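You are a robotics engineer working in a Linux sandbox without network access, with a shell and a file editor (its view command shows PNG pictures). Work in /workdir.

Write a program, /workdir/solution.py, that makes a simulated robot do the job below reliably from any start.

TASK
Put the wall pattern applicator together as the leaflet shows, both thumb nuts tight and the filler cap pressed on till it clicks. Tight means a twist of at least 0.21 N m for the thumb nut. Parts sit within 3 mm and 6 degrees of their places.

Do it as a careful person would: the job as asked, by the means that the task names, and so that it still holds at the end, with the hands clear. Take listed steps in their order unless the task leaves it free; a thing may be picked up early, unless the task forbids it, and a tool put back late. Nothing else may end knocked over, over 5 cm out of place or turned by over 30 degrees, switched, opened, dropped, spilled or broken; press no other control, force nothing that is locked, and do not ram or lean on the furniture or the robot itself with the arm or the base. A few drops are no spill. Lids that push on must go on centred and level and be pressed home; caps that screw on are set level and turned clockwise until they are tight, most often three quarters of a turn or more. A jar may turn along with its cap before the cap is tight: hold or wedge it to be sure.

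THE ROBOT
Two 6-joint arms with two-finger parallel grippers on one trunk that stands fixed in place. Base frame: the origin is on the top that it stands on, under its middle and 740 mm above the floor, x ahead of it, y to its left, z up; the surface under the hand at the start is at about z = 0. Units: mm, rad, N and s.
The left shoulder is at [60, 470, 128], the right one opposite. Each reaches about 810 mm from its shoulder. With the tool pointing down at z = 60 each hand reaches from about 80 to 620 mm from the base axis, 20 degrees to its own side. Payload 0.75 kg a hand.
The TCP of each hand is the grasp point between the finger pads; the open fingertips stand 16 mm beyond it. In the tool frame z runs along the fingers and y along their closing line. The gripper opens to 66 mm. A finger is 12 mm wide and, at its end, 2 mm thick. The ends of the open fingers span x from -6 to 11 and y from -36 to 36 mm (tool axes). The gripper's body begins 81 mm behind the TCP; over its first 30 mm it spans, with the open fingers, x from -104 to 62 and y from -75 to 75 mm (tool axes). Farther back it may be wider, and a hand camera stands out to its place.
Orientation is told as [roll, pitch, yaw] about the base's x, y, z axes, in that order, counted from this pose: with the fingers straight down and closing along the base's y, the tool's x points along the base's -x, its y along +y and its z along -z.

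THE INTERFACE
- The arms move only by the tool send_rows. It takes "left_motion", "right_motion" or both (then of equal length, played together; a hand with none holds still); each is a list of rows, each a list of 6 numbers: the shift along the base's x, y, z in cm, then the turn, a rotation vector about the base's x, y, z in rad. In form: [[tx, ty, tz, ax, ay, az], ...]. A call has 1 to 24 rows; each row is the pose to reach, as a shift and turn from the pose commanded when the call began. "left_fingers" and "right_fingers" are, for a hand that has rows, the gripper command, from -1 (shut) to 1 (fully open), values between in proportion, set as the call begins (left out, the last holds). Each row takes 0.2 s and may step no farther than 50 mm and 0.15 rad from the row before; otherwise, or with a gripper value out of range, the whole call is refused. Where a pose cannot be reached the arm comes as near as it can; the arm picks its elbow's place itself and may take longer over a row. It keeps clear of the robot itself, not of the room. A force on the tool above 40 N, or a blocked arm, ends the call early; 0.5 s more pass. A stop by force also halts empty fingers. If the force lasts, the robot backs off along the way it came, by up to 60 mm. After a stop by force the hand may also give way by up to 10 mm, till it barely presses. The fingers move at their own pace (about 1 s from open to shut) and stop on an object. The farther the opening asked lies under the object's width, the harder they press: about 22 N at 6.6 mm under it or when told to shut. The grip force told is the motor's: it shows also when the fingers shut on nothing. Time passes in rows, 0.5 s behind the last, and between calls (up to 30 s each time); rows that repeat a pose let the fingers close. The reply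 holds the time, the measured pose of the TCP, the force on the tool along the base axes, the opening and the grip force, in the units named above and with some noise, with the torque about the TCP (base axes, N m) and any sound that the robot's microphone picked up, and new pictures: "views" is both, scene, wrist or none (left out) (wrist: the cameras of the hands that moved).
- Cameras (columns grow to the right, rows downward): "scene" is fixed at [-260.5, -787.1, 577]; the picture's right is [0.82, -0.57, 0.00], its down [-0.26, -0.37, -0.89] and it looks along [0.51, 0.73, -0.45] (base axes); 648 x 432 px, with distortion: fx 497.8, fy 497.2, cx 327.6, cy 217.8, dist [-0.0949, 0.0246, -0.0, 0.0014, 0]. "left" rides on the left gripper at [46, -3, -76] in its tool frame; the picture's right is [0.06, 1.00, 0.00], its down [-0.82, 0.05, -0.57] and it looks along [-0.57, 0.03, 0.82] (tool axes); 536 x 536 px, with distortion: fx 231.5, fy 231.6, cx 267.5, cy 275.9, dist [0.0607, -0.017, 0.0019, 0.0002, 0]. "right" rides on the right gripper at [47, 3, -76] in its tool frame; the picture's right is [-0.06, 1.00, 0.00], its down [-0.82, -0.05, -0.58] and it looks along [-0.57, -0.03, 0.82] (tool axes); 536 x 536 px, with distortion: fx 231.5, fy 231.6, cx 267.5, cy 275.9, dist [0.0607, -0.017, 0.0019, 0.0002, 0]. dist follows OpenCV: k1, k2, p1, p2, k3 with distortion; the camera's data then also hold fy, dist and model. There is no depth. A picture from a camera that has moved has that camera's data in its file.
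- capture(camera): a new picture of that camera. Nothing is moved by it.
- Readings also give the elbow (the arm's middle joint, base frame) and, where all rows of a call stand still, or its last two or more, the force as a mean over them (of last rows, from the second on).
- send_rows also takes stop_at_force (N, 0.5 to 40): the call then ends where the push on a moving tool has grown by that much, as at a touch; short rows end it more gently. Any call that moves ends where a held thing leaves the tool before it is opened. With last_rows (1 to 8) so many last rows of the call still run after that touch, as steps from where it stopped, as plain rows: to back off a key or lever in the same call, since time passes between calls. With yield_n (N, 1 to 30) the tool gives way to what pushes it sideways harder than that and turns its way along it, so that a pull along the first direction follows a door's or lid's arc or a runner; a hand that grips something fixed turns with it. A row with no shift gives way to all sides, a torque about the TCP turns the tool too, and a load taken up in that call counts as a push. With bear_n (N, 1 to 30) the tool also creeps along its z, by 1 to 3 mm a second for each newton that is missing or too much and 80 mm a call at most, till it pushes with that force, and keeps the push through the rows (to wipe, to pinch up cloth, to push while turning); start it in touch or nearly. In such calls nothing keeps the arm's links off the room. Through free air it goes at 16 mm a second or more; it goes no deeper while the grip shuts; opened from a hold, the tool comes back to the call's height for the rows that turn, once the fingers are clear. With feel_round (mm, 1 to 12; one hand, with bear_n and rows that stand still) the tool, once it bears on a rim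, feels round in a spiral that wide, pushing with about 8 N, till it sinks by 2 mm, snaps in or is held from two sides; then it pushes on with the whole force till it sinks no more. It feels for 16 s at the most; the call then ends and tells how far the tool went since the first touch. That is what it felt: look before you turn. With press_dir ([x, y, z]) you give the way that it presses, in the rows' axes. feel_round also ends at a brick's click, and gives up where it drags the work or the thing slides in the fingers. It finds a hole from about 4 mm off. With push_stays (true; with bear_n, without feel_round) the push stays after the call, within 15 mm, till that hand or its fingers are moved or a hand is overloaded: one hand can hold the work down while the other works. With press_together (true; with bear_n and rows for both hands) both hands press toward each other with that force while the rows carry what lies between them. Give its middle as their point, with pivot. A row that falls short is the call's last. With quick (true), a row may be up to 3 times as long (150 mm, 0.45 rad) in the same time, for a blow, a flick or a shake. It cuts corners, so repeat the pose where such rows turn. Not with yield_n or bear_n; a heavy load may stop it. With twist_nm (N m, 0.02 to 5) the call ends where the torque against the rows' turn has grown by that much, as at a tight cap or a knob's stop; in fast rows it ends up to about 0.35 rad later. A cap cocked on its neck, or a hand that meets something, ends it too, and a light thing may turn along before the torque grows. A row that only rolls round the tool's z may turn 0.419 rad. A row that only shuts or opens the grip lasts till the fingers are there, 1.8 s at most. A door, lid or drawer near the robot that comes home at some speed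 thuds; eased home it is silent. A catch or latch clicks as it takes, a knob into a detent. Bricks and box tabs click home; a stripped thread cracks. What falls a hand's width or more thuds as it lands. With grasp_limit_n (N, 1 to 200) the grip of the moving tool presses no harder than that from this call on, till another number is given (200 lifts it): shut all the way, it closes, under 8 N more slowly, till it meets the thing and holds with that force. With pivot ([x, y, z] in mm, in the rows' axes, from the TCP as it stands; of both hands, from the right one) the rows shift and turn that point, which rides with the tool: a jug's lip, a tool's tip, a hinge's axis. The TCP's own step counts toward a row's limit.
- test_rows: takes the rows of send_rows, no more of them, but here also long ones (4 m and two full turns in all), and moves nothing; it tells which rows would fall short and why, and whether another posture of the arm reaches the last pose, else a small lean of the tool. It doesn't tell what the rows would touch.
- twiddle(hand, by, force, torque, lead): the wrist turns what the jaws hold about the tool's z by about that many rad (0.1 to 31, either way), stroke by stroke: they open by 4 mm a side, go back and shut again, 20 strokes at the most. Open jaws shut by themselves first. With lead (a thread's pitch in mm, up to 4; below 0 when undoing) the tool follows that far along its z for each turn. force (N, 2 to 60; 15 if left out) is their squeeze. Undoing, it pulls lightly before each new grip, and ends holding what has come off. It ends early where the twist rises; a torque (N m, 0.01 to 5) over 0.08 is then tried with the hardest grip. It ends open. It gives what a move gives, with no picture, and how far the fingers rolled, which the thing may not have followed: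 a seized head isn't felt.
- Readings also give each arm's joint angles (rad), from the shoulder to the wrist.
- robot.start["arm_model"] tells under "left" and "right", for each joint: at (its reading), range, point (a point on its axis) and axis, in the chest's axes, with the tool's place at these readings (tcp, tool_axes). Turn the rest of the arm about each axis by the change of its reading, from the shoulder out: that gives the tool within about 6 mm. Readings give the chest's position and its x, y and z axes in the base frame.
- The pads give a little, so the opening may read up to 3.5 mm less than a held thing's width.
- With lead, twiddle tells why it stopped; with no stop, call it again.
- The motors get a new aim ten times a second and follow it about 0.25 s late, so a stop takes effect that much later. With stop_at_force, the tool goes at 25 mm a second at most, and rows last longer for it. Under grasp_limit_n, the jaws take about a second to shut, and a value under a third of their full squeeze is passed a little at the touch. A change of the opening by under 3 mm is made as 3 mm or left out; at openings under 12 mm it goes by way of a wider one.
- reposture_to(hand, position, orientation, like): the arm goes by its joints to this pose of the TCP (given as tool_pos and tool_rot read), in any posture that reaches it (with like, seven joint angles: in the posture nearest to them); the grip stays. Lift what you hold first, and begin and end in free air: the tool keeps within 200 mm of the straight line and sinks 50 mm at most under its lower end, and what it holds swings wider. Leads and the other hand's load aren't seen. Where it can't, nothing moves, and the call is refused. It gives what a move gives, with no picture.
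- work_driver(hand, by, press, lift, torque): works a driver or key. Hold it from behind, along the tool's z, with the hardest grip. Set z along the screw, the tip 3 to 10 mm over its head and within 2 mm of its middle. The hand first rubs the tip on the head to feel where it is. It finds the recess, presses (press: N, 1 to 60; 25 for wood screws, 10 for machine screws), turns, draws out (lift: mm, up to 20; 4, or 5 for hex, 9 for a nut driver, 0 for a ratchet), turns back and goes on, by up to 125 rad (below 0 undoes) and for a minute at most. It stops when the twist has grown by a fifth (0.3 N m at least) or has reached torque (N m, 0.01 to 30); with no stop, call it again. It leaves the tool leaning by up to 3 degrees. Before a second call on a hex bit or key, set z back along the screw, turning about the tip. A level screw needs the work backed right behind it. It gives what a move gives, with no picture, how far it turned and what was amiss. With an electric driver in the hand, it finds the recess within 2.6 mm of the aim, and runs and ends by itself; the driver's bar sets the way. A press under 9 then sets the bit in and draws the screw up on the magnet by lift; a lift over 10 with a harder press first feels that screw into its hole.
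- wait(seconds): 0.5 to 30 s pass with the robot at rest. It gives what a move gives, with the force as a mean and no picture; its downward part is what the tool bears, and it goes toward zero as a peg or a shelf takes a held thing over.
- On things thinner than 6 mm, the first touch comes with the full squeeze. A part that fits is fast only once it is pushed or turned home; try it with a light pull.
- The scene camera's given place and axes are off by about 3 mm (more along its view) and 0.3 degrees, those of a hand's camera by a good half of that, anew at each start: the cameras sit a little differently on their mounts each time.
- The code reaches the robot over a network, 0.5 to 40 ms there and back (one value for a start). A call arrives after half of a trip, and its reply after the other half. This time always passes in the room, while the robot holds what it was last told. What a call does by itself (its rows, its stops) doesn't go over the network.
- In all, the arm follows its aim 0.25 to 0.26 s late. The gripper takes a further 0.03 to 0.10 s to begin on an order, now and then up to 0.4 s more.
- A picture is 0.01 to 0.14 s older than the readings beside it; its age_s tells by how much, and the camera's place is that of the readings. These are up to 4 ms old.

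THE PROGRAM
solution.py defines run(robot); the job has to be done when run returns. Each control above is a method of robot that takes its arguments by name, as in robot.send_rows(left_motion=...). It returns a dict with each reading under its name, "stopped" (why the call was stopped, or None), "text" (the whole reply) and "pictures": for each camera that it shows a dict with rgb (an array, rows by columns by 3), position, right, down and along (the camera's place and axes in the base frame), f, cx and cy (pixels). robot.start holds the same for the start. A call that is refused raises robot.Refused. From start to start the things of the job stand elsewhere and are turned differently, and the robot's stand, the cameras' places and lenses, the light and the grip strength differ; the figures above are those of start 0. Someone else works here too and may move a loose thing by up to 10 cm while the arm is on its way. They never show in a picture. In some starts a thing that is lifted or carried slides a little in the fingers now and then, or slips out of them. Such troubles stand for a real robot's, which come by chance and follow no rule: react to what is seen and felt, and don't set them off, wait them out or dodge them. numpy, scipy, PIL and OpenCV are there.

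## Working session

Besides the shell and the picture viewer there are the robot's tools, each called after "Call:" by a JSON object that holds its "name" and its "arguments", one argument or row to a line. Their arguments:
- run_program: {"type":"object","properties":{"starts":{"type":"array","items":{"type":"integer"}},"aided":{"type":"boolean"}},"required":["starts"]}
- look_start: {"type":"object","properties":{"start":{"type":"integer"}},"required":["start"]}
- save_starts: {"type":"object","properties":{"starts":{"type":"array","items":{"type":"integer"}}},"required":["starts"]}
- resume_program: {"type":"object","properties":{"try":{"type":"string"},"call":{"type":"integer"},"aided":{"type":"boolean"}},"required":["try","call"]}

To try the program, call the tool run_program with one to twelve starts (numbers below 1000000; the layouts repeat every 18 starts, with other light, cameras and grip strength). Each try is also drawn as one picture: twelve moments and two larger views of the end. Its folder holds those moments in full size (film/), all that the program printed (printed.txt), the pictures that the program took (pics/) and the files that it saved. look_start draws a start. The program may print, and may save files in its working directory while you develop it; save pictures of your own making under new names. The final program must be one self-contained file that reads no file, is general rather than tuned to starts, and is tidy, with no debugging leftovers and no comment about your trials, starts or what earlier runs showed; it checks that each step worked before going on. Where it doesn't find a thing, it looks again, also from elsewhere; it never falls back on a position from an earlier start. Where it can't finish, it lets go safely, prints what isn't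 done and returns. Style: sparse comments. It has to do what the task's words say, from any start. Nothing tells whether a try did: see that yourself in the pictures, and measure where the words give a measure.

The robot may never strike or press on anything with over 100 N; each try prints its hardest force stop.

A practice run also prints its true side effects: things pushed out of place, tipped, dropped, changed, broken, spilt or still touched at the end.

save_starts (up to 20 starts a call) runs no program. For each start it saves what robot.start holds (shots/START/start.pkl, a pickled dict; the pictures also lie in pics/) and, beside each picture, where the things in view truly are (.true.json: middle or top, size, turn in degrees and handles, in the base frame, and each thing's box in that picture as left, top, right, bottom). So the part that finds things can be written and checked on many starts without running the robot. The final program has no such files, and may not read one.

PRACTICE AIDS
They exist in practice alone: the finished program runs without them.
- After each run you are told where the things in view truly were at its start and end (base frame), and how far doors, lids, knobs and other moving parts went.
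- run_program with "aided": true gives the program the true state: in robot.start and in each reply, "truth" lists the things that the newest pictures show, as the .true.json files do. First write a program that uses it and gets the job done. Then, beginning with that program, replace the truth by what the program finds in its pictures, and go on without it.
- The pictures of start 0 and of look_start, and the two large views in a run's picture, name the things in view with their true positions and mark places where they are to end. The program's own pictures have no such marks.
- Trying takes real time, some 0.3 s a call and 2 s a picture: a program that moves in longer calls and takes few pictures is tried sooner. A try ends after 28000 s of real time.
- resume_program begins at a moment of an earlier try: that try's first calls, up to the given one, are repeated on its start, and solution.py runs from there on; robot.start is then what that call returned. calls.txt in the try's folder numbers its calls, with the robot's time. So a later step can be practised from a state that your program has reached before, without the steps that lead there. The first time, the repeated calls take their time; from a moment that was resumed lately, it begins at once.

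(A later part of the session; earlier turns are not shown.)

```bash
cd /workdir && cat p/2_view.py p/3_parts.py
```

```text
# ---------------------------------------------------------------- shapes

def hull(corners):
    """A convex solid as rows (normal, offset); inside, every row is negative."""
    planes = ConvexHull(corners).equations
    return planes[np.unique(planes.round(4), axis=0, return_index=True)[1]]


def cuboid(low, high):
    return np.c_[np.r_[np.eye(3), -np.eye(3)], np.r_[-np.maximum(low, high), np.minimum(low, high)]]


def moved(solids, M):
    back = inv(M)
    return [solid @ back for solid in solids]


def hidden(solids, eye, points, grow):
    """Which points lie behind or inside the solids, grown by so many mm, seen from the eye."""
    mask = np.zeros(len(points), bool)
    rays = points - eye
    for solid in solids:
        slope = rays @ solid[:, :3].T + 1e-12
        t = (grow - solid[:, 3] - solid[:, :3] @ eye) / slope
        mask |= np.where(slope < 0, t, 0).max(1) < np.where(slope < 0, 1, t).min(1).clip(None, 1)
    return mask


def clearance(solids, points):
    return min(((points @ solid[:, :3].T + solid[:, 3]).max(1).min(initial=np.inf) for solid in solids), default=np.inf)


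class Shape:
    """Edges to look for in pictures, with solids and surface points to keep clear of."""

    def __init__(self, spacing):
        self.spacing = spacing
        self.points, self.tangents, self.cloud = (np.zeros((0, 3)) for _ in range(3))
        self.solids, self.bulks, self.barrels, self.fillets = [], [], [], []

    def edges(self, points, tangents):
        self.points = np.r_[self.points, points]
        self.tangents = np.r_[self.tangents, np.broadcast_to(tangents, points.shape)]

    def line(self, a, b, spacing=None):
        a, b = np.array(a, float), np.array(b, float)
        length = norm(b - a)
        n = max(1, round(length / (spacing or self.spacing)))
        end = min(0.25, 0.8 / length)
        self.edges(a + (end + (1 - 2 * end) * (np.arange(n)[:, None] + 0.5) / n) * (b - a), (b - a) / length)

    def outline(self, corners, spacing=None):
        for a, b in zip(corners, corners[1:] + corners[:1]):
            self.line(a, b, spacing)

    def rectangle(self, x0, x1, y0, y1, z, spacing=None):
        self.outline([(x0, y0, z), (x1, y0, z), (x1, y1, z), (x0, y1, z)], spacing)

    def circle(self, centre, radius, n, axis=2):
        a = np.arange(n) * 2 * math.pi / n
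        plane = np.roll(np.eye(3), -axis - 1, 0)[:2]
        self.edges(centre + radius * np.c_[np.cos(a), np.sin(a)] @ plane, np.c_[-np.sin(a), np.cos(a)] @ plane)

    def box(self, low, high, drawn=False, grain=5):
        self.solids.append(cuboid(low, high))
        self.bulks.append(np.array(list(itertools.product(*zip(low, high))), float))
        steps = [np.linspace(a, b, math.ceil(abs(b - a) / grain) + 1) for a, b in zip(low, high)]
        grid = np.stack(np.meshgrid(*steps), -1).reshape(-1, 3)
        self.cloud = np.r_[self.cloud, grid[((grid == low) | (grid == high)).any(1)]]
        if drawn:
            for z in low[2], high[2]:
                self.rectangle(low[0], high[0], low[1], high[1], z)
            for x, y in itertools.product((low[0], high[0]), (low[1], high[1])):
                self.line((x, y, low[2]), (x, y, high[2]), 2)

    def barrel(self, foot, radius, length, n=0, axis=2):
        axes, foot = np.roll(np.eye(3), -axis - 1, 0), np.array(foot, float)
        sides = 8 if radius < 5 else 20
        a = np.arange(sides) * 2 * math.pi / sides
        ring = np.c_[np.cos(a), np.sin(a)] @ axes[:2]
        normals = np.r_[ring, [axes[2], -axes[2]]]
        self.solids.append(np.c_[normals, -normals @ foot - np.r_[[radius * math.cos(a[1] / 2)] * sides, length, 0]])
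        along = np.linspace(0, length, math.ceil(length / 5) + 1)[:, None, None] * axes[2]
        self.bulks.append((foot + radius * ring + along[[0, -1]]).reshape(-1, 3))
        self.cloud = np.r_[self.cloud, (foot + radius * ring + along).reshape(-1, 3), [foot, foot + length * axes[2]]]
        if n:
            self.barrels.append((foot, axes[2], radius, length * np.linspace(0.15, 0.85, n)[:, None]))

    @cached_property
    def middle(self):
        return (self.cloud.min(0) + self.cloud.max(0)) / 2

    @cached_property
    def radius(self):
        return norm(self.cloud - self.middle, axis=1).max()

    def seen_from(self, eye):
        """Edge points and tangents that the shape itself does not hide."""
        points, tangents = [self.points], [self.tangents]
        for foot, axis, radius, heights in self.barrels:
            out = eye - foot - axis * ((eye - foot) @ axis)
            k = min(radius / norm(out), 1)
            out = out / norm(out)
            across = np.cross(axis, out) * math.sqrt(1 - k * k)
            for side in -1, 1:
                points.append(foot + radius * (k * out + side * across) + heights * axis)
                tangents.append(np.broadcast_to(axis, points[-1].shape))
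        for radius, z, rounding in self.fillets:
            out = np.array([(math.cos(a), math.sin(a), 0) for a in np.arange(0, 360, 9) * DEG])
            core = (radius - rounding) * out + (z - rounding) * Z
            slope = -((eye - core) * out).sum(1, keepdims=True) / (eye[2] - z + rounding + 1e-9)
            far = slope[:, 0] > 0
            points.append((core + rounding * (out + slope * Z) / np.hypot(1, slope))[far])
            tangents.append(np.cross(Z, out[far]))
        points, tangents = np.concatenate(points), np.concatenate(tangents)
        shown = ~hidden(self.solids, eye, points, -0.15)
        return points[shown], tangents[shown]


FINGER = np.array([(-1.4, 0, 16.6), (8.4, 0, 16.6), (8.4, 1.9, 16.6), (-1.4, 1.9, 16.6), (16.7, 20.3, -25),
                   (-16, 20.3, -25), (-27, 3, -55), (24, 3, -55), (24, 30, -60), (-27, 30, -60)])
FINGER_SOLID = hull(FINGER)
PADS, TIPS = 12 * Z, 16.6 * Z
PALM = [((-35, -75, -112), (25, 75, -75)), ((-105, -23, -128), (-35, 23, -80)),
        ((25, -12, -100), (53, 12, -52)), ((-40, -40, -235), (62, 40, -100))]
PALM_SOLIDS = [cuboid(*box) for box in PALM]
PALM_CORNERS = np.array([corner for box in PALM for corner in itertools.product(*zip(*box))], float)


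def finger_solids(width):
    solid = FINGER_SOLID @ shift(y=-width / 2)
    return [solid, solid * [1, -1, 1, 1]]


def finger_corners(width):
    corners = FINGER + width / 2 * Y
    return [corners, corners * [1, -1, 1]]


def finger_shape(width):
    shape = Shape(1.5)
    for s in -1, 1:
        y = s * width / 2
        shape.line((8.42, y + s * 1.88, 16.6), (16.65, y + s * 20.32, -25))
        shape.line((-1.4, y - s * 0.08, 16.6), (-23.56, y + s * 6.02, -45))
        shape.line((-1.4, y - s * 0.08, 16.6), (8.42, y - s * 0.08, 16.6), 1)
    return shape


# ---------------------------------------------------------------- pictures

HUES = {"red": (345, 26, 0.45), "orange": (11, 17, 0.35), "wood": (28, 16, 0.25), "yellow": (38.5, 22, 0.25),
        "green": (95, 70, 0.15), "blue": (205, 35, 0.45)}  # first hue, span, least saturation
TINTS = {name: k for k, name in enumerate(["bare", "pale", *HUES])}


def camera_pose(picture):
    u, _, v = np.linalg.svd(np.array([picture["right"], picture["down"], picture["along"]]).T)
    M = shift(*picture["position"])
    M[:3, :3] = u @ v
    return M


class View:
    """A picture from a wrist camera."""

    def __init__(self, arm, picture):
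        self.arm, self.q, self.width = arm, arm.q.copy(), arm.width
        self.rgb = picture["rgb"]
        self.size = self.rgb.shape[0]
        self.lens = np.array([[picture["f"], 0, picture["cx"]], [0, picture["fy"], picture["cy"]], [0, 0, 1]])
        self.dist = np.array(picture["dist"], float)
        self.update()

    def update(self):
        self.tool = self.arm.tool(self.q)
        self.pose = self.tool @ self.arm.mount
        self.eye, self.back = self.pose[:3, 3], inv(self.pose)

    def pixels(self, points):
        points = apply(self.back, points)
        k1, k2, p1, p2 = self.dist[:4]
        x, y = (np.clip(points[..., i] / np.maximum(points[..., 2], 1e-3), -1.6, 1.6) for i in (0, 1))
        r = x * x + y * y
        k = 1 + r * (k1 + k2 * r)
        u = x * k + 2 * p1 * x * y + p2 * (r + 2 * x * x)
        v = y * k + p1 * (r + 2 * y * y) + 2 * p2 * x * y
        return np.stack([u, v], -1) * self.lens.diagonal()[:2] + self.lens[:2, 2]

    def ground(self, pixels, z):
        """Where the pixels' rays meet the level z."""
        flat = cv2.undistortPoints(np.array(pixels, float).reshape(-1, 1, 2), self.lens, self.dist)[:, 0]
        rays = np.c_[flat, np.ones(len(flat))] @ self.pose[:3, :3].T
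        return self.eye + rays * ((z - self.eye[2]) / np.minimum(rays[:, 2], -1e-3))[:, None]

    @property
    @lru_cache(8)
    def image(self):
        return cv2.GaussianBlur(self.rgb.astype(np.float32), (0, 0), 0.6)

    @cached_property
    def free(self):
        """Pixels that the fingers leave free."""
        mask = np.ones((self.size, self.size), np.uint8)
        t = np.linspace(0, 1, 7)[:, None, None, None]
        for corners in finger_corners(self.width):
            chords = (t * corners[:, None] + (1 - t) * corners).reshape(-1, 3)
            cv2.fillConvexPoly(mask, cv2.convexHull(self.pixels(apply(self.tool, chords)).astype(np.int32)), 0)
        mask[[0, -1]] = mask[:, [0, -1]] = mask[int(0.8 * self.size):] = 0
        return cv2.erode(mask, np.ones((7, 7))) > 0

    def sample(self, layer, pixels):
        at = (pixels + 0.5).astype(int).clip(0, self.size - 1)
        return layer[at[..., 1], at[..., 0]]

    def shows(self, points):
        return self.sample(self.free, self.pixels(points))

    @property
    @lru_cache(12)
    def contrast(self):
        """How well an edge of each of eight directions fits at each pixel."""
        image = cv2.GaussianBlur(self.image, (0, 0), 0.8)
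        gx, gy = cv2.Sobel(image, -1, 1, 0) / 8, cv2.Sobel(image, -1, 0, 1) / 8
        xx, xy, yy = (gx * gx).sum(2), (gx * gy).sum(2), (gy * gy).sum(2)
        slopes = [np.sqrt(np.abs(xx * c * c + 2 * xy * c * s + yy * s * s))
                  for c, s in ((math.cos(a), math.sin(a)) for a in np.arange(8) * math.pi / 8)]
        total = np.sqrt(xx + yy) + 8
        return np.array([100 * (slopes[k] - slopes[k - 4]) / total * self.free for k in range(8)], np.int8)

    @cached_property
    def tints(self):
        """For each pixel, a bit for each of TINTS that it has."""
        top, bottom = self.image.max(2), self.image.min(2)
        bare = (top - bottom < 0.25 * top) & (top > 60) & (top < 230) & self.free
        table = np.median(self.image[bare if bare.sum() > 2000 else self.free], 0) + 1
        for spread in (161, 161), (61, 61):
            ratio = self.image / table
            top, bottom = ratio.max(2), ratio.min(2)
            bare = ((top - bottom < 0.12 * top) & (top > 0.7) & (top < 1.17) & self.free).astype(np.float32)[..., None]
            table = (cv2.blur(self.image * bare, spread) + 0.01 * table) / (cv2.blur(bare, spread)[..., None] + 0.01)
        hue, saturation, value = cv2.split(cv2.cvtColor((self.image / table).astype(np.float32), cv2.COLOR_RGB2HSV))
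        grey = (saturation < 0.22) & (value > 0.55)
        pale = grey & (value + 2.5 * saturation * (abs(hue - 50) < 25) > 1.17)
        hues = [(saturation > least) & (value > 0.3) & ((hue - low) % 360 < span) for low, span, least in HUES.values()]
        return np.packbits(np.dstack([grey & ~pale, pale, *hues]), axis=-1)

    def tints_at(self, pixels):
        return np.unpackbits(self.sample(self.tints, pixels), axis=-1)


# ---------------------------------------------------------------- fitting shapes to pictures

def trace(view, shape, M, blinds=None):
    """The shape's visible edge points with their pixels and the edges' normals there."""
    points, tangents = shape.seen_from(apply(inv(M), view.eye))
    world = apply(M, points)
    pixels = view.pixels(world)
    keep = (pixels > 4).all(1) & (pixels < view.size - 5).all(1)
    if blinds is not None:
        keep &= ~hidden(moved(finger_solids(view.width), view.tool), view.eye, world, 1.3)
        keep &= ~hidden(blinds, view.eye, world, 0.8)
    along = view.pixels(world[keep] + 0.1 * tangents[keep] @ M[:3, :3].T) - pixels[keep]
    along /= norm(along, axis=1, keepdims=True) + 1e-12
    return points[keep], pixels[keep], along[:, ::-1] * [-1, 1]


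def match(view, pixels, normals, reach):
    """Offset along each normal to the likeliest edge within reach, and a weight for it."""
    steps = np.arange(-reach - 1.5, reach + 1.6, 0.5)
    line = pixels[:, None] + normals[:, None] * steps[:, None]
    aside = (normals[:, ::-1] * [-1, 1])[:, None]
    profile = sum(cv2.remap(view.image, (line + k * aside).astype(np.float32), None, cv2.INTER_CUBIC,
                            borderMode=cv2.BORDER_REPLICATE) for k in (-1, 0, 1)) / 3
    slope = norm(profile[:, 2:] - profile[:, :-2], axis=2)
    before, here, after = slope[:, :-2], slope[:, 1:-1], slope[:, 2:]
    merit = ((here >= after) & (here > before)) * np.minimum(here, 25) * np.exp(-1.4 * (steps[2:-2] / reach) ** 2)
    best = np.arange(len(pixels)), merit.argmax(1)
    a, b, c = before[best], here[best], after[best]
    offset = steps[2:-2][best[1]] + 0.25 * (a - c) / np.minimum(a - 2 * b + c, -1e-6)
    return offset, ((merit[best] > 0) & (b > 4.5)) * np.minimum(b / 20, 1)


Fit = namedtuple("Fit", "pose score count information")


def fit(shape, M, views, doubt, reaches=(4, 3, 2, 1.5), blinds=(), axes=None):
    """Refines the pose M; doubt is how far off it may be along and about the given axes."""
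    axes = placed(np.eye(4), M[:3, 3]) if axes is None else axes
    local = inv(axes) @ M
    prior = np.diag(1 / np.array(doubt, float) ** 2)
    d, information, good, count = np.zeros(6), prior, 0, 0
    for reach in (*reaches, reaches[-1]):
        M = axes @ exp(d) @ local
        slopes, offsets, weights = [], [], []
        for view in views:
            points, pixels, normals = trace(view, shape, M, blinds)
            if len(points):
                world = apply(M, points)
                push = np.stack([((view.pixels(world + 0.01 * e) - pixels) * normals).sum(1) * 100
                                 for e in axes[:3, :3].T], 1)
                slopes.append(np.c_[push, np.cross(apply(exp(d) @ local, points) - d[:3], push)])
                for store, value in zip((offsets, weights), match(view, pixels, normals, reach)):
                    store.append(value)
        if not slopes:
            return Fit(M, 0, 0, prior)
        J, offset, weight = np.concatenate(slopes), np.concatenate(offsets), np.concatenate(weights)
        step = np.zeros(6)
        for scale in 0.6, 0.4, 0.25, 0.25:
            w = weight ** 2 / (1 + ((offset - J @ step) / (scale * reach)) ** 2)
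            information = J.T @ (J * w[:, None]) + prior
            step = np.linalg.solve(information, J.T @ (w * offset) - prior @ d)
        d = d + step
        good, count = ((np.abs(offset - J @ step) < 0.7) & (weight > 0)).sum(), len(offset)
    return Fit(axes @ exp(d) @ local, good / count, count, information)


def search(shape, guesses, views, reach, step, best=3, slack=0):
    """Slides each guess over the table and returns the poses whose edges fit best; views may differ by slack steps."""
    span = np.arange(-reach, reach + 0.01, step)
    moves = np.stack(np.meshgrid(span, span), -1).reshape(-1, 2)
    found = []
    for M in guesses:
        total, count = np.zeros(len(moves)), 10
        for view in views:
            points, pixels, normals = trace(view, shape, M)
            pick = np.flatnonzero(view.sample(view.free, pixels))
            pick = pick[::1 + len(pick) // 120]
            world, pixels = apply(M, points[pick]), pixels[pick]
            way = np.round(np.arctan2(normals[pick, 1], normals[pick, 0]) * 8 / math.pi).astype(int) % 8
            drift = np.stack([view.pixels(world + e) - pixels for e in (X, Y)], 1)
            at = (pixels[:, None] + moves @ drift + 0.5).astype(int).clip(0, view.size - 1)
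            merit = view.contrast[way[:, None], at[..., 1], at[..., 0]].sum(0).astype(np.float32)
            near = cv2.dilate(merit.reshape(len(span), -1), np.ones((2 * slack + 1,) * 2)).ravel()
            total += 0.8 * near + 0.2 * merit
            count += len(pick)
        found.append((total.max() / count, shift(*moves[total.argmax()]) @ M))
    return [M for _, M in sorted(found, key=lambda f: -f[0])[:best]]


def best_fit(shape, guesses, views, doubt, **options):
    return max((fit(shape, M, views, doubt, **options) for M in guesses),
               key=lambda f: f.score * f.count / (f.count + 10))


# ---------------------------------------------------------------- the kit

TOP = 56  # the frame's top above the table
RAIL = 107  # pockets and studs lie this far to each side
STUD, PIN, SLOT, NECK = -26, 26, 86, (120, -50)


def frame_shape():
    shape = Shape(4)
    for s in -1, 1:
        shape.box((-88, s * 96, 0), (140, s * 118, TOP))
        shape.line((-88, s * 118, TOP), (140, s * 118, TOP))
        shape.line((-88, s * 96, TOP), (83, s * 96, TOP))
        shape.line((-88, s * 96, TOP), (-88, s * 118, TOP))
        for x in -88, 140:
            shape.line((x, s * 118, 28), (x, s * 118, TOP))
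        for x in -52, 0, 52:
            shape.rectangle(x - 10.4, x + 10.4, s * RAIL - 7.4, s * RAIL + 7.4, TOP, 2)
        for x in SLOT - 2, SLOT + 2:
            shape.line((x, s * 96, TOP), (x, s * RAIL, TOP), 2)
        shape.line((SLOT - 2, s * RAIL, TOP), (SLOT + 2, s * RAIL, TOP), 2)
        shape.barrel((STUD, s * RAIL, TOP), 3, 34)
        shape.barrel((PIN, s * RAIL, TOP), 3, 28)
    shape.box((96, -96, 0), (140, 96, TOP))
    shape.line((96, -96, TOP), (96, 96, TOP))
    shape.line((140, -118, TOP), (140, 118, TOP))
    shape.box((-88, -96, 0), (-83, 96, 42))
    for x in -88, -83:
        shape.line((x, -96, 42), (x, 96, 42))
    shape.barrel((*NECK, TOP), 10, 8, 3)
    for radius in 10, 6.5:
        shape.circle((*NECK, TOP + 8), radius, 24)
    shape.barrel((140, 0, 40), 15, 94, axis=0)
    return shape


def block_shape():
    shape = Shape(1.6)
    half = [(10, 0), (10, 26), (7.3, 26), (4.3, 22), (4.3, 12.5)]
    profile = half + [(-x, z) for x, z in half[::-1]]
    for y in -7, 7:
        shape.outline([(x, y, z) for x, z in profile])
    for x, z in profile:
        if z != 22:
            shape.line((x, -7, z), (x, 7, z))
    shape.box((-10, -7, 0), (10, 7, 12.5))
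    for s in -1, 1:
        shape.box((s * 10, -7, 0), (s * 4.3, 7, 22))
        shape.box((s * 10, -7, 0), (s * 7.3, 7, 26))
    return shape


def roller_shape(radius, end):
    shape = Shape(4)
    shape.barrel((0, 4 - end, 0), radius, 2 * end - 8, 20, axis=1)
    shape.barrel((0, -end, 0), 24.8, 2 * end, axis=1)
    for s in -1, 1:
        shape.circle((0, s * end, 0), 24.8, 40, axis=1)
        shape.barrel((0, s * 83 - 8, 0), 9.9, 16, 8, axis=1)
        shape.circle((0, s * 75, 0), 9.9, 16, axis=1)
        shape.circle((0, s * 95, 0), 6.2, 12, axis=1)
        shape.barrel((0, s * 105.5 - 10.5, 0), 3.8, 21, 4, axis=1)
    return shape


def wiper_shape():
    shape = Shape(5)
    shape.box((-1.5, -106, 0), (1.5, 106, 33), drawn=True)
    shape.box((-6, -69, 33), (6, 69, 45), drawn=True)
    return shape


def stand_shape(full):
    shape = Shape(4)
    shape.box((-118, -14, 0), (118, 14, 20), drawn=True)
    if full:
        shape.box((-106, -1.5, 5.5), (106, 1.5, 38.5), drawn=True)
        shape.box((-69, -6, 38.5), (69, 6, 50.5), drawn=True)
    return shape


def bar_shape():
    shape = Shape(3)
    shape.box((-68, -10, 0), (68, 10, 10), drawn=True)
    for x, z in itertools.product((STUD, PIN), (0, 10)):
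        shape.circle((x, 0, z), 3.5, 16)
    return shape


def nut_shape():
    shape = Shape(2)
    shape.barrel((0, 0, 6), 14.1, 10, 4)
    shape.barrel((0, 0, 0), 7, 6)
    for z, radius, n in (6, 14.1, 30), (16, 14.1, 30), (16, 3, 14), (0, 3, 14), (0, 7, 20):
        shape.circle((0, 0, z), radius, n)
    return shape


def cap_shape():
    shape = Shape(2)
    shape.barrel((0, 0, 0), 14.1, 14, 4)
    shape.barrel((0, 0, 0), 12.2, 16)
    shape.fillets.append((14.05, 16, 1.8))
    for radius in 10.3, 14.05:
        shape.circle((0, 0, 0), radius, 40)
    return shape


FRAME = frame_shape()
```

```bash
cd /workdir && cat p/5_plan.py p/6_find.py
```

```text
# ---------------------------------------------------------------- parts and ways to hold them

Hold = namedtuple("Hold", "pose width cost")
Patch = namedtuple("Patch", "tint length width level")
HALVES = [np.eye(4), turn(math.pi * Z)]
ROUND = [turn(a * DEG * Z) for a in range(0, 360, 30)]
UPRIGHT = (-54, -47, *range(-40, 41, 10), 47, 54)
AROUND, DIAMETERS = [side + tilt for side in (-90, 0, 90, 180) for tilt in UPRIGHT], range(0, 180, 15)


def holds(centre, width, spins, reach, tilts=UPRIGHT, leans=(0,), ahead=2.0, cost=0.0):
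    """Tool poses in a part's axes; the fingertips pass the centre by reach."""
    return [Hold(shift(*centre) @ turn(lean * DEG * Y) @ turn((spin + flip) * DEG * Z) @ DOWN @ turn(tilt * DEG * Y)
                 @ shift(-ahead, 0, reach - 16.6), width, cost)
            for lean in leans for spin in spins for flip in (0, 180) for tilt in tilts]


class Kind:
    """A sort of thing: how it looks from above, how it can lie, how it is held to go in and otherwise."""

    def __init__(self, name, shape, patch, turns=((0, 0, 0),), propped=(), lifts=(0,), twins=HALVES, grips=(),
                 others=(), askew=0, entry=0, loose=1):
        self.name, self.shape, self.patch, self.lifts, self.twins = name, shape, patch, lifts, twins
        self.grips, self.holds = list(grips), [*grips, *others]
        self.entry, self.loose = entry, loose  # it enters its seat so far and is let go so far above it
        self.long = patch.length > patch.width
        extent = np.ptp(shape.cloud, axis=0)
        self.lengthwise = turn((extent[1] > 2 * extent[0]) * math.pi / 2 * Z)
        self.rests, self.propped = [self.settled(angles) for angles in turns], [self.settled(a) for a in propped]
        tips = [(0, 0, 0)] + [s * askew * DEG * axis for axis in (X, Y) for s in (-1, 1) if askew]
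        self.landings = [(rest, self.grounded(turn(tip) @ rest))  # set down askew, it falls into its rest
                         for rest, angles in zip(self.rests, turns) if sum(angles) % 90 == 0 for tip in tips]

    def settled(self, angles):
        return self.grounded(turn(np.multiply(angles, DEG)) @ self.lengthwise)

    def grounded(self, M):
        """The pose with that orientation that touches the table at the origin."""
        return shift(*-apply(M, self.shape.middle)[:2], -apply(M, self.shape.cloud)[:, 2].min()) @ M

    @cached_property
    def stances(self):
        """The poses to try at a patch of its tint."""
        poses, yaws = [], (-2, 0, 2, 178, 180, 182) if self.long else range(0, 360, 10)
        for rest, yaw in itertools.product(self.rests + self.propped, yaws):
            M = turn(yaw * DEG * Z) @ rest
            if all(apart(M @ twin, other)[1] > 0.01 for twin in self.twins for other in poses):
                poses.append(M)
        return poses


def roller(name, tint, radius, end):
    return Kind(name, roller_shape(radius, end), Patch(tint, 149, 48, 35), propped=[(0, 7, 0), (0, 14, 0)],
                lifts=(15, 0), entry=14, loose=2, grips=holds((0, 0, 0), 50, [90], 3, leans=(-27, -20, 0, 20, 27)))


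BLOCK = Kind("bearing block", block_shape(), Patch("pale", 20, 20, 14),
             [(0, 0, 0), (90, 0, 0), (0, 90, 0), (180, 0, 0)], askew=20, entry=12, loose=3,
             grips=holds((0, 0, 13), 14, [0], 3),
             others=holds((0, 0, 10), 14, [0], 3, AROUND, cost=1) + holds((0, 0, 12), 20, [90], 2, AROUND, cost=1.5))
SPONGE, PATTERN, SCOOP = ROLLERS = [roller("sponge roller", "yellow", 25.15, 73.8),
                                    roller("pattern roller", "red", 25.15, 74.4),
                                    roller("scoop roller", "blue", 25.6, 73.6)]
WIPER = Kind("wiper", wiper_shape(), Patch("pale", 212, 33, 5), [(0, 0, 0), (82, 0, 0), (180, 0, 0)], entry=15.5,
             grips=[hold for y in (0, -25, 25) for hold in holds((0, y, 39), 12, [90], 5, cost=abs(y) / 40)],
             others=[hold for y in (-35, 35) for s in (-1, 1)
                     for hold in holds((-1.5 * s, y, 22.5), 45.5, [90], 4.4, [0], [82 * s], cost=1)])
BAR = Kind("keeper bar", bar_shape(), Patch("pale", 136, 20, 10), [(0, 0, 0), (90, 0, 0)], [(25, 0, 0)], (0, 8),
           askew=52, entry=20, grips=holds((0, 0, 7), 20, [0], 5) + holds((0, 0, 7), 20, [0], 2, cost=1.5),
           others=[hold._replace(pose=shift(z=5) @ turn(s * 90 * DEG * X) @ hold.pose)
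                   for s in (-1, 1) for hold in holds((0, 0, 5), 10, [0], 3, cost=1)])
NUT = Kind("thumb nut", nut_shape(), Patch("yellow", 28, 28, 14), [(0, 0, 0), (40, 0, 0), (90, 0, 0), (180, 0, 0)],
           askew=20, twins=ROUND, entry=10, grips=holds((0, 0, 10), 28, DIAMETERS, 6, [0], ahead=0),
           others=holds((0, 0, 10), 28, DIAMETERS, 5) + holds((0, 0, 9), 28, DIAMETERS, 2, AROUND, cost=1.5))
CAP = Kind("filler cap", cap_shape(), Patch("orange", 28, 28, 14), [(0, 0, 0), (90, 0, 0), (180, 0, 0)],
           askew=20, twins=ROUND, entry=8, loose=2, grips=holds((0, 0, 10), 28, DIAMETERS, 5),
           others=holds((0, 0, 8), 28, DIAMETERS, 2, AROUND, cost=1.5))
STAND, FULL_STAND = (Kind("wiper stand", stand_shape(full), Patch("wood", 236, 28, 14)) for full in (False, True))


class Part:
    def __init__(self, kind, pose=None):
        self.kind, self.shape, self.pose = kind, kind.shape, pose
        self.known, self.seated, self.fast = pose is not None, False, False

    @property
    def middle(self):
        return apply(self.pose, self.shape.middle)

    def meets(self, other):
        points = apply(inv(other.pose) @ self.pose, np.r_[self.shape.cloud, [self.shape.middle]])
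        return norm(self.middle - other.middle) < 14 or clearance(other.shape.solids, points) < -4.5


def surroundings():
    """The leaflet that leans beyond the frame's handle, and the jig, in the frame's axes."""
    shape = Shape(1)
    for k in range(9):
        shape.box((215 + 22 * k, 22, 0), (237 + 22 * k, 458, 30 * k + 35), grain=20)
    shape.box((-100, -130, 0), (152, 130, 24), grain=8)
    return shape


def body():
    """The robot's trunk and the feet of its arms."""
    shape = Shape(1)
    shape.barrel((0, 0, 0), 52, 40)
    shape.barrel((0, 0, 0), 28, 400)
    for side, (radius, height) in itertools.product(SIDE, ((105, 25), (78, 87), (63, 170))):
        shape.barrel((*shoulder(side)[:2], 0), radius, height)
    return shape


def guard():
    """The space round the arms' feet that the robot keeps its hands out of."""
    shape = Shape(1)
    for side, (z, radius, height) in itertools.product(SIDE, ((0, 109, 25), (30, 119, 57))):
        shape.barrel((*shoulder(side)[:2], z), radius, height)
    return shape


def hand():
    shape = Shape(1)
    for box in *PALM, ((-16, -45, -25), (17, 45, 17)), ((-27, -55, -75), (25, 55, -25)):
        shape.box(*box, grain=12)
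    return shape


SURROUNDINGS, GUARD, OTHER_HAND = surroundings(), guard(), hand()
ROBOT = [(body(), np.eye(4)), (GUARD, np.eye(4))]
FINGER_POINTS = np.array([FINGER[a] + t * (FINGER[b] - FINGER[a]) for t in np.linspace(0, 1, 9)
                          for a, b in ((0, 1), (2, 3), (2, 4), (3, 5), (0, 6), (1, 7))])


def room(tool, opening, things, table=0.0):
    """The hand's least distance from the things and from a table at that level."""
    fingers = FINGER_POINTS + opening / 2 * Y
    points = apply(tool, np.r_[fingers, fingers * [1, -1, 1], PALM_CORNERS])
    least = points[:, 2].min() - table
    solids, wrist = finger_solids(opening) + PALM_SOLIDS, apply(tool, -100 * Z)
    for shape, M in things:
        if norm(apply(M, shape.middle) - wrist) < shape.radius + 175:
            cloud = apply(inv(tool) @ M, shape.cloud)
            cloud = cloud[(np.abs(cloud[:, :2]) < 125).all(1) & (cloud[:, 2] < 36)]
            if len(cloud):
                least = min(least, clearance(solids, cloud), clearance(shape.solids, apply(inv(M), points)))
    return least


def passable(tool, opening, things, table, least):
    return all(room(shift(*up * way_out(tool)) @ tool, opening, things, table) > least for up in (0, 12, 30))


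def table_under(part, pose):
    """The lowest level that the fingers may come to at this part; they may brush the table beside a long one."""
    return min(0, apply(pose, part.shape.cloud)[:, 2].min()) - 3 * part.kind.long


def workable(tool):
    return tool[2, 2] < -0.55 and abs(tool[2, 1]) < 0.65


def strain(arm, tool):
    """How awkward it is for the arm to work at this pose; None where it cannot."""
    low = arm.solve(tool, -0.04)
    if low is None or arm.solve(shift(z=30) @ tool, -0.02) is None:
        return None
    margin = np.minimum(low - LOW, HIGH - low)
    return ((0.12 / (margin + 0.05)).clip(0.25).sum() - 1.5 + (low[5] / 2.5) ** 2 + 8 * max(0, 1.0 - low[2]) ** 2
            + 3.5 * (1 + tool[2, 2]))


# ---------------------------------------------------------------- finding things

CELL = 3


class Overview:
    """The tints that some views show, as seen from straight above."""

    def __init__(self, views, centre=(360, 0), reach=(390, 640)):
        self.views, self.levels = views, {}
        spans = (np.arange(c - r, c + r, CELL) for c, r in zip(centre, reach))
        self.cells = np.stack(np.meshgrid(*spans, indexing="ij"), -1)

    def layer(self, tint, z):
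        if z not in self.levels:
            grid = np.dstack([self.cells, np.full(self.cells.shape[:2], z)])
            total, weights = 0, 1e-9
            for view in self.views:
                pixels = view.pixels(grid)
                tints = view.tints_at(pixels)
                weight = view.sample(view.free, pixels) * (300 / norm(grid - view.eye, axis=-1)) ** 4
                weight *= 1 - 0.9 * tints[..., TINTS["green"]]
                total, weights = total + tints * weight[..., None], weights + weight
            self.levels[z] = (total / weights[..., None]).astype(np.float16)
        return self.levels[z][..., TINTS[tint]].astype(np.float32)

    def covered(self, things, z, margin=0):
        """The cells where the things reach above the level z."""
        mask = np.zeros(self.cells.shape[:2], np.uint8)
        for shape, M in things:
            for corners in shape.bulks:
                corners = apply(M, corners)
                if corners[:, 2].max() > z:
                    cells = np.round((corners[:, :2] - self.cells[0, 0]) / CELL).astype(np.int32)
                    cv2.fillConvexPoly(mask, cv2.convexHull(cells[:, ::-1].copy()), 1)
        return cv2.dilate(mask, np.ones((2 * margin + 1,) * 2)) > 0

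    def peaks(self, patch, lift, count, things):
        """Poses where the tint stands out in the patch's outline, off the things, with how well it does."""
        z = patch.level + lift
        layer, bare = self.layer(patch.tint, z), self.layer("bare", z)
        span = np.arange(-(patch.length // 2 // CELL) - 4, patch.length // 2 // CELL + 5) * CELL
        x, y = np.meshgrid(span, span, indexing="ij")
        yaws = np.arange(0, 180, 3) * DEG if patch.length > patch.width else [0]
        merits = []
        for a in yaws:
            along, across = x * math.cos(a) + y * math.sin(a), y * math.cos(a) - x * math.sin(a)
            out = np.maximum(abs(along) - patch.length / 2, abs(across) - patch.width / 2)
            out = out if len(yaws) > 1 else np.hypot(x, y) - patch.width / 2
            inner, ring = out < -1, (out > 3) & (out < 10)
            merits.append(cv2.filter2D(layer, -1, inner / inner.sum() - ring / ring.sum())
                          * cv2.filter2D(0.5 + 0.5 * bare, -1, ring / ring.sum()))
        merit, yaw = np.max(merits, 0) * ~self.covered(things, lift + 9), np.argmax(merits, 0)
        tops = np.argwhere((merit >= cv2.dilate(merit, np.ones((9, 9)))) & (merit > 0.05))
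        tops = sorted(map(tuple, tops), key=lambda top: -merit[top])[:count]
        return [(merit[top], shift(*self.cells[top], lift) @ turn(yaws[yaw[top]] * Z)) for top in tops]

    def clutter(self, things):
        """Whatever else stands on the table, as clouds of points."""
        clouds = []
        for z, top in (5, 8), (14, 18), (35, 38), (50, 60):
            mask = ((self.layer("bare", z) < 0.25) & ~self.covered(things, 0, 3 + z // 3)).astype(np.uint8)
            mask = cv2.morphologyEx(mask, cv2.MORPH_OPEN, np.ones((3, 3)))
            inside = cv2.erode(mask, np.ones((3, 3)))
            inside[::4, ::4] = 0
            clouds += [(*cell, top) for cell in self.cells[mask > inside]]
        clouds, shapes = np.array(clouds, float).reshape(-1, 3), []
        for tile in np.unique(clouds[:, :2] // 150, axis=0):
            shapes.append(Shape(1))
            shapes[-1].cloud = clouds[(clouds[:, :2] // 150 == tile).all(1)]
        return shapes


def evidence(found):
    """How strongly a fit speaks for its pose; parts mostly stand upright."""
    return (found.score - 0.4) * math.sqrt(found.count) * (1.15 if found.pose[2, 2] > 0.95 else 1)


def recognise(kind, guesses, views, blinds):
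    """The guess that fits best in the nearest views, and how well; the views need not quite agree."""
    middle = apply(guesses[0], kind.shape.middle)
    outline = apply(guesses[0], kind.shape.cloud[::7])

    def worth(view):
        return (view.shows(outline) & ~hidden(blinds, view.eye, outline, 0)).mean() ** 3 / norm(view.eye - middle)

    views = [view for view in sorted(views, key=worth)[-3:] if worth(view) > 1e-4]
    if not views:
        return 0, guesses[0]
    upright = [M for M in guesses if M[2, 2] > 0.95]
    trials = [[fit(kind.shape, search(kind.shape, [M], [view], 3, 1)[0], [view], [2, 2, 0.3, 0.01, 0.01, 0.08],
                   (2, 1.5), blinds, shift(*apply(M, kind.shape.middle))) for view in views]
              for some in (upright, [M for M in guesses if M[2, 2] <= 0.95])
              for M in search(kind.shape, some, views, 15 if kind.long else 9, 1.5, 2, slack=2)]
    fits = max(trials, key=lambda fits: sum(map(evidence, fits)))
    return np.mean([found.score * found.count / (found.count + 5) for found in fits]), fits[-1].pose


def candidates(kind, count, overview, lifts, things, blinds):
    """Poses in which the overview may show things of that kind, each with its merit."""
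    found = []
    for lift in lifts:
        for merit, M in overview.peaks(kind.patch, lift, 3 * count + 3, things):
            score, pose = recognise(kind, [M @ stance for stance in kind.stances], overview.views, blinds)
            found.append((score + 0.25 * merit - 0.05 * (lift not in kind.lifts), pose))
    return found


def measure(part, views, blinds):
    """The part's pose from close by, whichever way it lies."""
    kind, shape, middle = part.kind, part.shape, part.middle
    x, y, _ = (part.pose @ inv(kind.lengthwise))[:3, 0]
    foot = shift(*middle[:2], apply(part.pose, shape.cloud)[:, 2].min()) @ turn(math.atan2(y, x) * Z)
    swings = (-0.03, 0, 0.03) if kind.long else (-0.12, 0, 0.12)
    near = [shift(*middle + z * Z) @ turn(a * Z) @ shift(*-middle) @ part.pose for a in swings for z in range(-8, 9, 4)]
    far = [shift(z=z) @ foot @ stance for stance in kind.stances for z in (-3, 3, -foot[2, 3])[:2 + (foot[2, 3] > 6)]]

    def fitted(M, tilt, reaches=(4, 3, 2, 1.5)):
        return fit(shape, M, views, [4, 4, 4, tilt, tilt, 0.2], reaches, blinds, shift(*apply(M, shape.middle)))

    guesses = search(shape, near, views, 14, 1) + search(shape, far, views, 14, 1, 4)
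    best = max((fitted(M, 0.005) for M in guesses), key=evidence)
    pivot = shift(*apply(best.pose, shape.middle)) @ placed(foot, (0, 0, 0))
    tips = [(0, 0), (0.2, 0), (-0.2, 0)] + [(0, k * (0.05 if kind.long else 0.2)) for k in (-1, 1)]
    tipped = [pivot @ turn((*tip, 0)) @ inv(pivot) @ best.pose for tip in tips]
    tipped = max((fitted(M, 0.2, (7, 5, 3, 2, 1.5)) for M in tipped), key=evidence)
    return tipped if evidence(tipped) > (1.5 if kind is WIPER else 1.12) * evidence(best) else best
```

```bash
cd /workdir && cat p/7_job.py
```

```text
# ---------------------------------------------------------------- the job

STEPS = [*((BLOCK, shift(x, s * RAIL, 44)) for s in (1, -1) for x in (52, 0, -52)),
         (SPONGE, shift(0, 0, 60.5)), (PATTERN, shift(-52, 0, 60.5)), (SCOOP, shift(52, 0, 60.5)),
         (WIPER, shift(SLOT, 0, 40.5)),
         *((BAR, shift(0, s * RAIL, 70)) for s in (1, -1)),
         *((NUT, shift(STUD, s * RAIL, 80)) for s in (1, -1)),
         (CAP, shift(*NECK, TOP))]
SURVEY = [(-15, 260, 0), (35, 200, 0), (85, 240, 0), (88, 410, 0), (60, 400, 0), (52, 480, 25), (30, 480, 25),
          (25, 400, 0), (5, 440, 25)]
FRAME_VIEWS = [(330, 10, 0, 0), (250, 15, -18, -50), (240, 0, 10, -100), (260, 35, 0, -20),
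               (250, 15, 18, 50), (240, 0, -10, 100), (240, 20, 0, 150)]
Move = namedtuple("Move", "cost arm hold end")


def rest_pose(arm):
    return around_shoulder(arm, -25, 210, 300)


class Job:
    def __init__(self, robot):
        self.arms = [Arm(robot, side) for side in SIDE]
        self.parts = [Part(kind) for kind, _ in STEPS] + [Part(STAND)]
        self.frame, self.clutter, self.goal = None, [], (None, None)
        self.letdowns = []  # where a kind of part seemed to be and was not
        self.snags = []  # the arms' goals when something went wrong
        self.daring = 0  # by how many mm the hand may now come closer to other things

    def known(self, *but):
        return [part for part in self.parts if part.known and part not in but]

    def things(self, *but):
        fixed = [*ROBOT, (FRAME, self.frame), (SURROUNDINGS, self.frame)]
        return fixed + [(part.shape, part.pose) for part in self.known(*but)] + [(c, np.eye(4)) for c in self.clutter]

    def blinds(self, *but):
        return [solid for part in self.known(*but) for solid in moved(part.shape.solids, part.pose)]

    # ---- getting to know the place

    def survey(self, arm):
        views = []
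        for azimuth, radius, tilt in SURVEY:
            arm.swing(arm.solve(around_shoulder(arm, azimuth, radius, 300, tilt)), opening=66)
            views.append(arm.look())
        arm.swing(arm.solve(rest_pose(arm)))
        return views

    def prepare(self):
        for arm in self.arms:
            arm.swing(arm.solve(rest_pose(arm)), opening=66)
        survey, closer = [], []
        for arm in self.arms:
            survey += self.survey(arm)
            find_mount(arm, survey[-len(SURVEY):])
        for view in survey:
            view.update()
        rough = frame_outline(survey)
        if rough is None:
            raise Trouble("the frame is not to be seen")
        guesses = [rough @ turn(k * math.pi / 2 * Z) @ shift(-26) for k in range(4)]
        for arm in self.arms:
            for distance, tilt, lean, spin in FRAME_VIEWS:
                q = viewpoint(arm, rough[:3, 3] + TOP * Z, distance, tilt, lean, spin)
                if q is not None:
                    arm.swing(q)
                    closer.append(arm.look())
                    seen = sight_frame(closer[-1], guesses, len(arm.sightings) < 3)
                    if seen is not None:
                        self.frame = calibrate(self.arms, seen if self.frame is None else self.frame)
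                        guesses = [self.frame]
            arm.swing(arm.solve(rest_pose(arm)))
            arm.parked = True
            if len(arm.sightings) < 3:
                raise Trouble("the frame is not recognised")
        for view in survey:
            view.update()
            if view.shows(apply(self.frame, FRAME.points)).mean() > 0.5:
                sight_frame(view, guesses, False)
        self.frame = calibrate(self.arms, self.frame)
        for view in survey + closer:
            view.update()
        self.take_stock(Overview(survey + closer))

    def take_stock(self, overview):
        for kind in SPONGE, PATTERN, SCOOP, STAND, WIPER, BAR, CAP, NUT, BLOCK:
            self.identify([part for part in self.parts if part.kind is kind and not part.known], overview)
        self.clutter = overview.clutter(self.things())

    def identify(self, missing, overview, raised=()):
        """Gives the missing parts, all of one kind, the likeliest poses that no known part explains."""
        if not missing:
            return
        kind, loose = missing[0].kind, [part for part in self.parts if not part.seated]
        blinds = moved(FRAME.solids, self.frame) + self.blinds(*loose)
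        found = candidates(kind, len(missing), overview, (*kind.lifts, *raised), self.things(), blinds)
        found += [recognise(kind, [part.pose], overview.views, blinds) for part in missing if part.pose is not None]
        if kind is STAND:
            found += [(merit + 0.25, pose) for merit, pose in candidates(FULL_STAND, 1, overview, (0,), self.things(), blinds)]
        for stand in self.known() if kind is WIPER else []:
            if stand.kind is STAND and (missing[0].pose is None or norm(missing[0].middle - stand.middle) < 90):
                score, pose = recognise(kind, [stand.pose @ shift(z=5.5) @ kind.rests[0]], overview.views,
                                        blinds + moved(stand.shape.solids, stand.pose))
                found.append((score + 0.15, pose))
        found.sort(key=lambda pair: 0.15 * sum(k is kind and norm(at - pair[1][:3, 3]) < 20
                                               for k, at in self.letdowns) - pair[0])
        for merit, pose in found:
            others = [part for part in self.known() if part.kind is not STAND or kind is not WIPER]
            if missing and merit > 0.62 - 0.03 * self.daring and not any(map(Part(kind, pose).meets, others)):
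                part, *missing = missing
                part.pose, part.known = pose, True
                trace_log("found", kind.name, merit, part.middle, pose[2, :3], truth_near(part.middle))
                for shape in self.clutter:
                    shape.cloud = shape.cloud[norm(shape.cloud - part.middle, axis=1) > part.shape.radius + 12]

    def seek(self, part):
        """Looks for a part round where it last was, then all over the table."""
        heights = (20, 45, 60, 85)
        if part.pose is not None:
            point, views = part.middle * [1, 1, 0], []
            arm = min(self.arms, key=lambda arm: norm(point - shoulder(arm.side)))
            for distance, tilt, lean, spin in (320, 0, 0, 0), (280, 10, -15, -70), (280, 10, 15, 70):
                q = viewpoint(arm, point, distance, tilt, lean, spin)
                if q is not None and room(arm.tool(q), 66, self.things()) > 20:
                    self.travel(arm, arm.tool(q), opening=66)
                    views.append(arm.look())
            if views:
                self.identify([part], Overview(views, point[:2], (240, 240)), heights)
        if not part.known:
            for arm in self.arms:
                self.park(arm)
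            self.identify([part], Overview([view for arm in self.arms for view in self.survey(arm)]), heights)
        if not part.known:
            part.pose = None
            raise Trouble("it is nowhere to be seen")

    # ---- moving about

    def aloft(self, arm, tool, height):
        """Poses within reach above this one, with hand and load at that height; the nearest first."""
        points = [*finger_corners(arm.width), PALM_CORNERS]
        if arm.load:
            points.append(apply(arm.held, arm.load.shape.cloud))
        M = shift(z=max(0, height - apply(tool, np.concatenate(points))[:, 2].min())) @ tool
        azimuth = heading(arm, tool[:3, 3])
        shifts = [shift(*turn((azimuth + a * DEG) * Z)[:3, 0] * back) for back in (10, 20, 35, 60, 90, 130)
                  for a in (180, 0, 120, -120)]
        return itertools.islice((S @ M for S in (np.eye(4), *shifts) if arm.solve(S @ M, 0.05) is not None), 8)

    def gap(self, arm, tool, things):
        """How far the hand and its load stay from the things, up to 15 mm."""
        least = min(15, room(tool, arm.width, things))
        if arm.load:
            points = apply(tool @ arm.held, arm.load.shape.cloud[::5])
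            least = min(least, *(clearance(shape.solids, apply(inv(M), points))
                                 for shape, M in things if shape is not GUARD))
        return least

    def route(self, arm, goal):
        """Joint vectors that lead straight to a near goal, or else up, across and down to it."""
        things = self.things(arm.load) + [(OTHER_HAND, other.tool()) for other in self.arms if other is not arm]
        start, dice = arm.tool(), np.random.default_rng(len(self.snags))

        def clear(path, *ends):
            least = min(self.gap(arm, M, things) for M in ends)
            return all(self.gap(arm, arm.tool(q), things) > min(least, 0.7 * least) - 0.5 - self.daring for q in path)

        def straight(a, b):
            try:
                path = arm.straight(a, b)
            except Trouble:
                return None
            return path if clear(arm.straight(a, b, 12), a, b) else None

        distance, angle = apart(start, goal)
        if distance < 110 and angle < 0.6 and not arm.load and (direct := straight(start, goal)):
            return direct
        for height in 108, 150, 210, 280:
            rise = next((path for up in self.aloft(arm, start, height) if (path := straight(start, up))), None)
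            over = next((over for over in self.aloft(arm, goal, height) if straight(over, goal)), None)
            if rise is None or over is None:
                continue
            first, last = rise[-1], arm.solve(over, 0.07)
            vias = first + dice.random((40, 6)) * (last - first)
            vias[:, :3] += dice.normal([0, -0.2, 0.1], 0.2, (40, 3))
            vias = sorted((via for via in vias.clip(LOW, HIGH) if ordinary(arm.side, via)),
                          key=lambda via: norm(via - first) + norm(via - last))
            for via in None, *vias:
                across = arm.arc(first, last) if via is None else arm.arc(first, via)[:-2] + arm.arc(via, last)
                lowest = min(arm.tool(q)[2, 3] for q in across)
                if lowest > min(arm.tool(first)[2, 3], over[2, 3]) - 20 and clear(across, arm.tool(first), over):
                    return rise[:-2] + across[:-1] + arm.straight(over, goal)
        raise Trouble("there is no clear way")

    def park(self, arm):
        if not arm.parked:
            arm.follow(self.route(arm, rest_pose(arm)))
            arm.parked = True

    def travel(self, arm, goal, **options):
        for other in self.arms:
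            if other is not arm and not other.load:
                self.park(other)
        path = self.route(arm, goal)
        arm.parked = False
        arm.follow(path, **options)

    # ---- planning

    def effort(self, arm, tool):
        """The arm's strain at this pose, and more where something like it went wrong before."""
        cost = strain(arm, tool)
        gaps = [apart(tool, M) for other, M in self.snags if other is arm and cost is not None]
        return cost and cost + 1.5 * sum(distance < 40 and angle < 0.15 for distance, angle in gaps)

    def moves(self, choice, ends):
        """Every way of either arm to use one of these holds at one of these poses, easiest first."""
        tools = [(hold, end, end @ hold.pose) for hold in choice for end in ends]
        found = [Move(cost + hold.cost, arm, hold, end) for hold, end, tool in tools if workable(tool)
                 for arm in self.arms if (cost := self.effort(arm, tool)) is not None]
        return sorted(found, key=lambda move: move.cost)

    def roomy(self, part, move, seated=False):
        tool, things = move.end @ move.hold.pose, self.things(part)
        if seated:
            return passable(shift(z=part.kind.loose) @ tool, move.hold.width + 3, things, 0, 0.5)
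        return passable(tool, move.hold.width + 8, things, table_under(part, move.end), 1 - self.daring)

    def takes(self, part):
        """The moves that could pick the part up; an arm that is already there keeps its way."""
        found = []
        for move in self.moves(part.kind.holds, [part.pose]):
            distance, angle = apart(move.arm.tool(), part.pose @ move.hold.pose)
            found.append(move._replace(cost=move.cost + min(0.5, distance / 1000 + angle)))
        return sorted(found, key=lambda move: move.cost)

    def straight_in(self, part, takes, puts, limit):
        """The easiest move that both picks the part up and seats it, or None."""
        take = {(move.arm, id(move.hold)): move for move in takes}
        pairs = [(take[put.arm, id(put.hold)], put) for put in puts if (put.arm, id(put.hold)) in take]
        blocked = set()
        for first, put in sorted(pairs, key=lambda pair: pair[0].cost + pair[1].cost):
            if first.cost + put.cost - put.hold.cost < limit and id(put.hold) not in blocked:
                if not self.roomy(part, first):
                    blocked.add(id(put.hold))
                elif self.roomy(part, put, True):
                    return put
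        return None

    def some(self, part, moves, count, seated=False):
        return list(itertools.islice((move for move in moves if self.roomy(part, move, seated)), count))

    def places(self, part, rest):
        """Places and turns for the part, lying so, on free table well within both arms' reach."""
        cloud = np.concatenate([apply(M, shape.cloud) for shape, M in self.things(part)])
        taken, outline = KDTree(cloud[cloud[:, 2] < 120, :2]), apply(rest, part.shape.cloud[::3])
        grid = sorted(itertools.product(range(80, 460, 20), range(-340, 341, 20)), key=lambda p: math.hypot(p[0] - 170, p[1]))
        spots, found = [], []
        for spot in grid:
            if len(spots) < 16 and math.hypot(*spot) > 115 and all(math.dist(spot, other) > 35 for other in spots):
                turned = (shift(*spot) @ turn(yaw * DEG * Z) for yaw in range(0, 360, 30))
                free = [M for M in turned if taken.query(apply(M, outline)[:, :2])[0].min() > 20]
                spots += [spot] * bool(free)
                found += free
        return found

    def relay(self, part, takes, puts):
        """The move to a free place from which the part is easier to seat, turning it upright on the way."""
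        def usable(hold, M):
            tool = M @ hold.pose
            return workable(tool) and room(tool, hold.width + 8, [], table_under(part, M)) > 1

        for rest, landing in part.kind.landings:
            level = rest[2, 2]
            if level < part.pose[2, 2] - 0.5:
                break
            firsts = self.some(part, (move for move in takes if usable(move.hold, landing)), 10)
            if not firsts:
                continue
            seconds = self.some(part, puts, 6, True) if level > 0.5 else [
                Move(hold.cost, arm, hold, rest) for hold in part.kind.holds if usable(hold, rest)
                and any(usable(hold, M) for other, M in part.kind.landings if other[2, 2] > level + 0.5)
                for arm in self.arms][:12]
            options = []
            for place in self.places(part, rest):
                both = [[move._replace(cost=move.cost + cost, end=place @ M) for move in moves
                         if (cost := self.effort(move.arm, place @ M @ move.hold.pose)) is not None]
                        for moves, M in ((firsts, landing), (seconds, rest))]
                if all(both):
                    options.append([min(moves, key=lambda move: move.cost) for moves in both])
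            for pair in sorted(options, key=lambda pair: pair[0].cost + pair[1].cost):
                if all(self.roomy(part, move) and room(move.end @ move.hold.pose, 66, ROBOT, -np.inf) > 25
                       for move in pair):
                    return pair[0]
        return None

    def meeting(self, part, takes, puts):
        """The moves of the two arms that pass the wiper from one to the other."""
        takes, puts, options = self.some(part, takes, 8), self.some(part, puts, None, True), []
        pairs = [(take.cost + put.cost - min(gap, 45) / 15, take, put) for take in takes for put in puts
                 if take.arm is not put.arm and (gap := room(take.hold.pose, 66, [(OTHER_HAND, put.hold.pose)], -np.inf)) > 20]
        for x, y, yaw, roll in itertools.product((220, 300), (-100, 0, 100), range(0, 360, 20), (-45, 45)):
            pose, known = shift(x, y, 190) @ turn(yaw * DEG * Z) @ turn(roll * DEG * Y), {}
            for cost, *pair in pairs:
                for move in pair:
                    if id(move) not in known:
                        known[id(move)] = self.effort(move.arm, pose @ move.hold.pose)
                costs = [known[id(move)] for move in pair]
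                if None not in costs:
                    options.append((cost + sum(costs) + 2 * max(costs), pose, *pair))
        for _, pose, take, put in sorted(options, key=lambda option: option[0]):
            if all(room(pose @ move.hold.pose @ shift(z=-back), 66, self.things(part)) > 30
                   for move in (take, put) for back in (0, 90)):
                return take._replace(end=pose), put
        return None, None

    def plan(self, part, puts, relays):
        """The next move with the part, and the move that seats it if that can follow without setting it down."""
        takes = self.takes(part)
        easy = [move for move in takes if relays or move.cost - move.hold.cost < 3]
        move = put = self.straight_in(part, easy, puts, 5.5)
        if move is None and part.kind is not WIPER and relays < 5:
            move = self.relay(part, takes, puts)
        if move is None:
            move = put = self.straight_in(part, takes, puts, 12)
        if move is None and part.kind is WIPER:
            return self.meeting(part, takes, puts)
        return move, put

    def overlook(self, part):
        """An arm and a pose of its tool from which to have a closer look at the part."""
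        tools = [(arm, placed(outward(heading(arm, part.middle), tilt * DEG), part.middle + 15 * Z))
                 for arm in self.arms for tilt in (-30, 0, 25, 50)]
        tools = [(cost + 3 * (room(tool, 66, ROBOT, -np.inf) < 5), arm, tool) for arm, tool in tools
                 if (cost := self.effort(arm, tool)) is not None]
        if not tools:
            self.doubt(part)
            raise Trouble("it is out of reach")
        return min(tools, key=lambda option: option[0])[1:]
```

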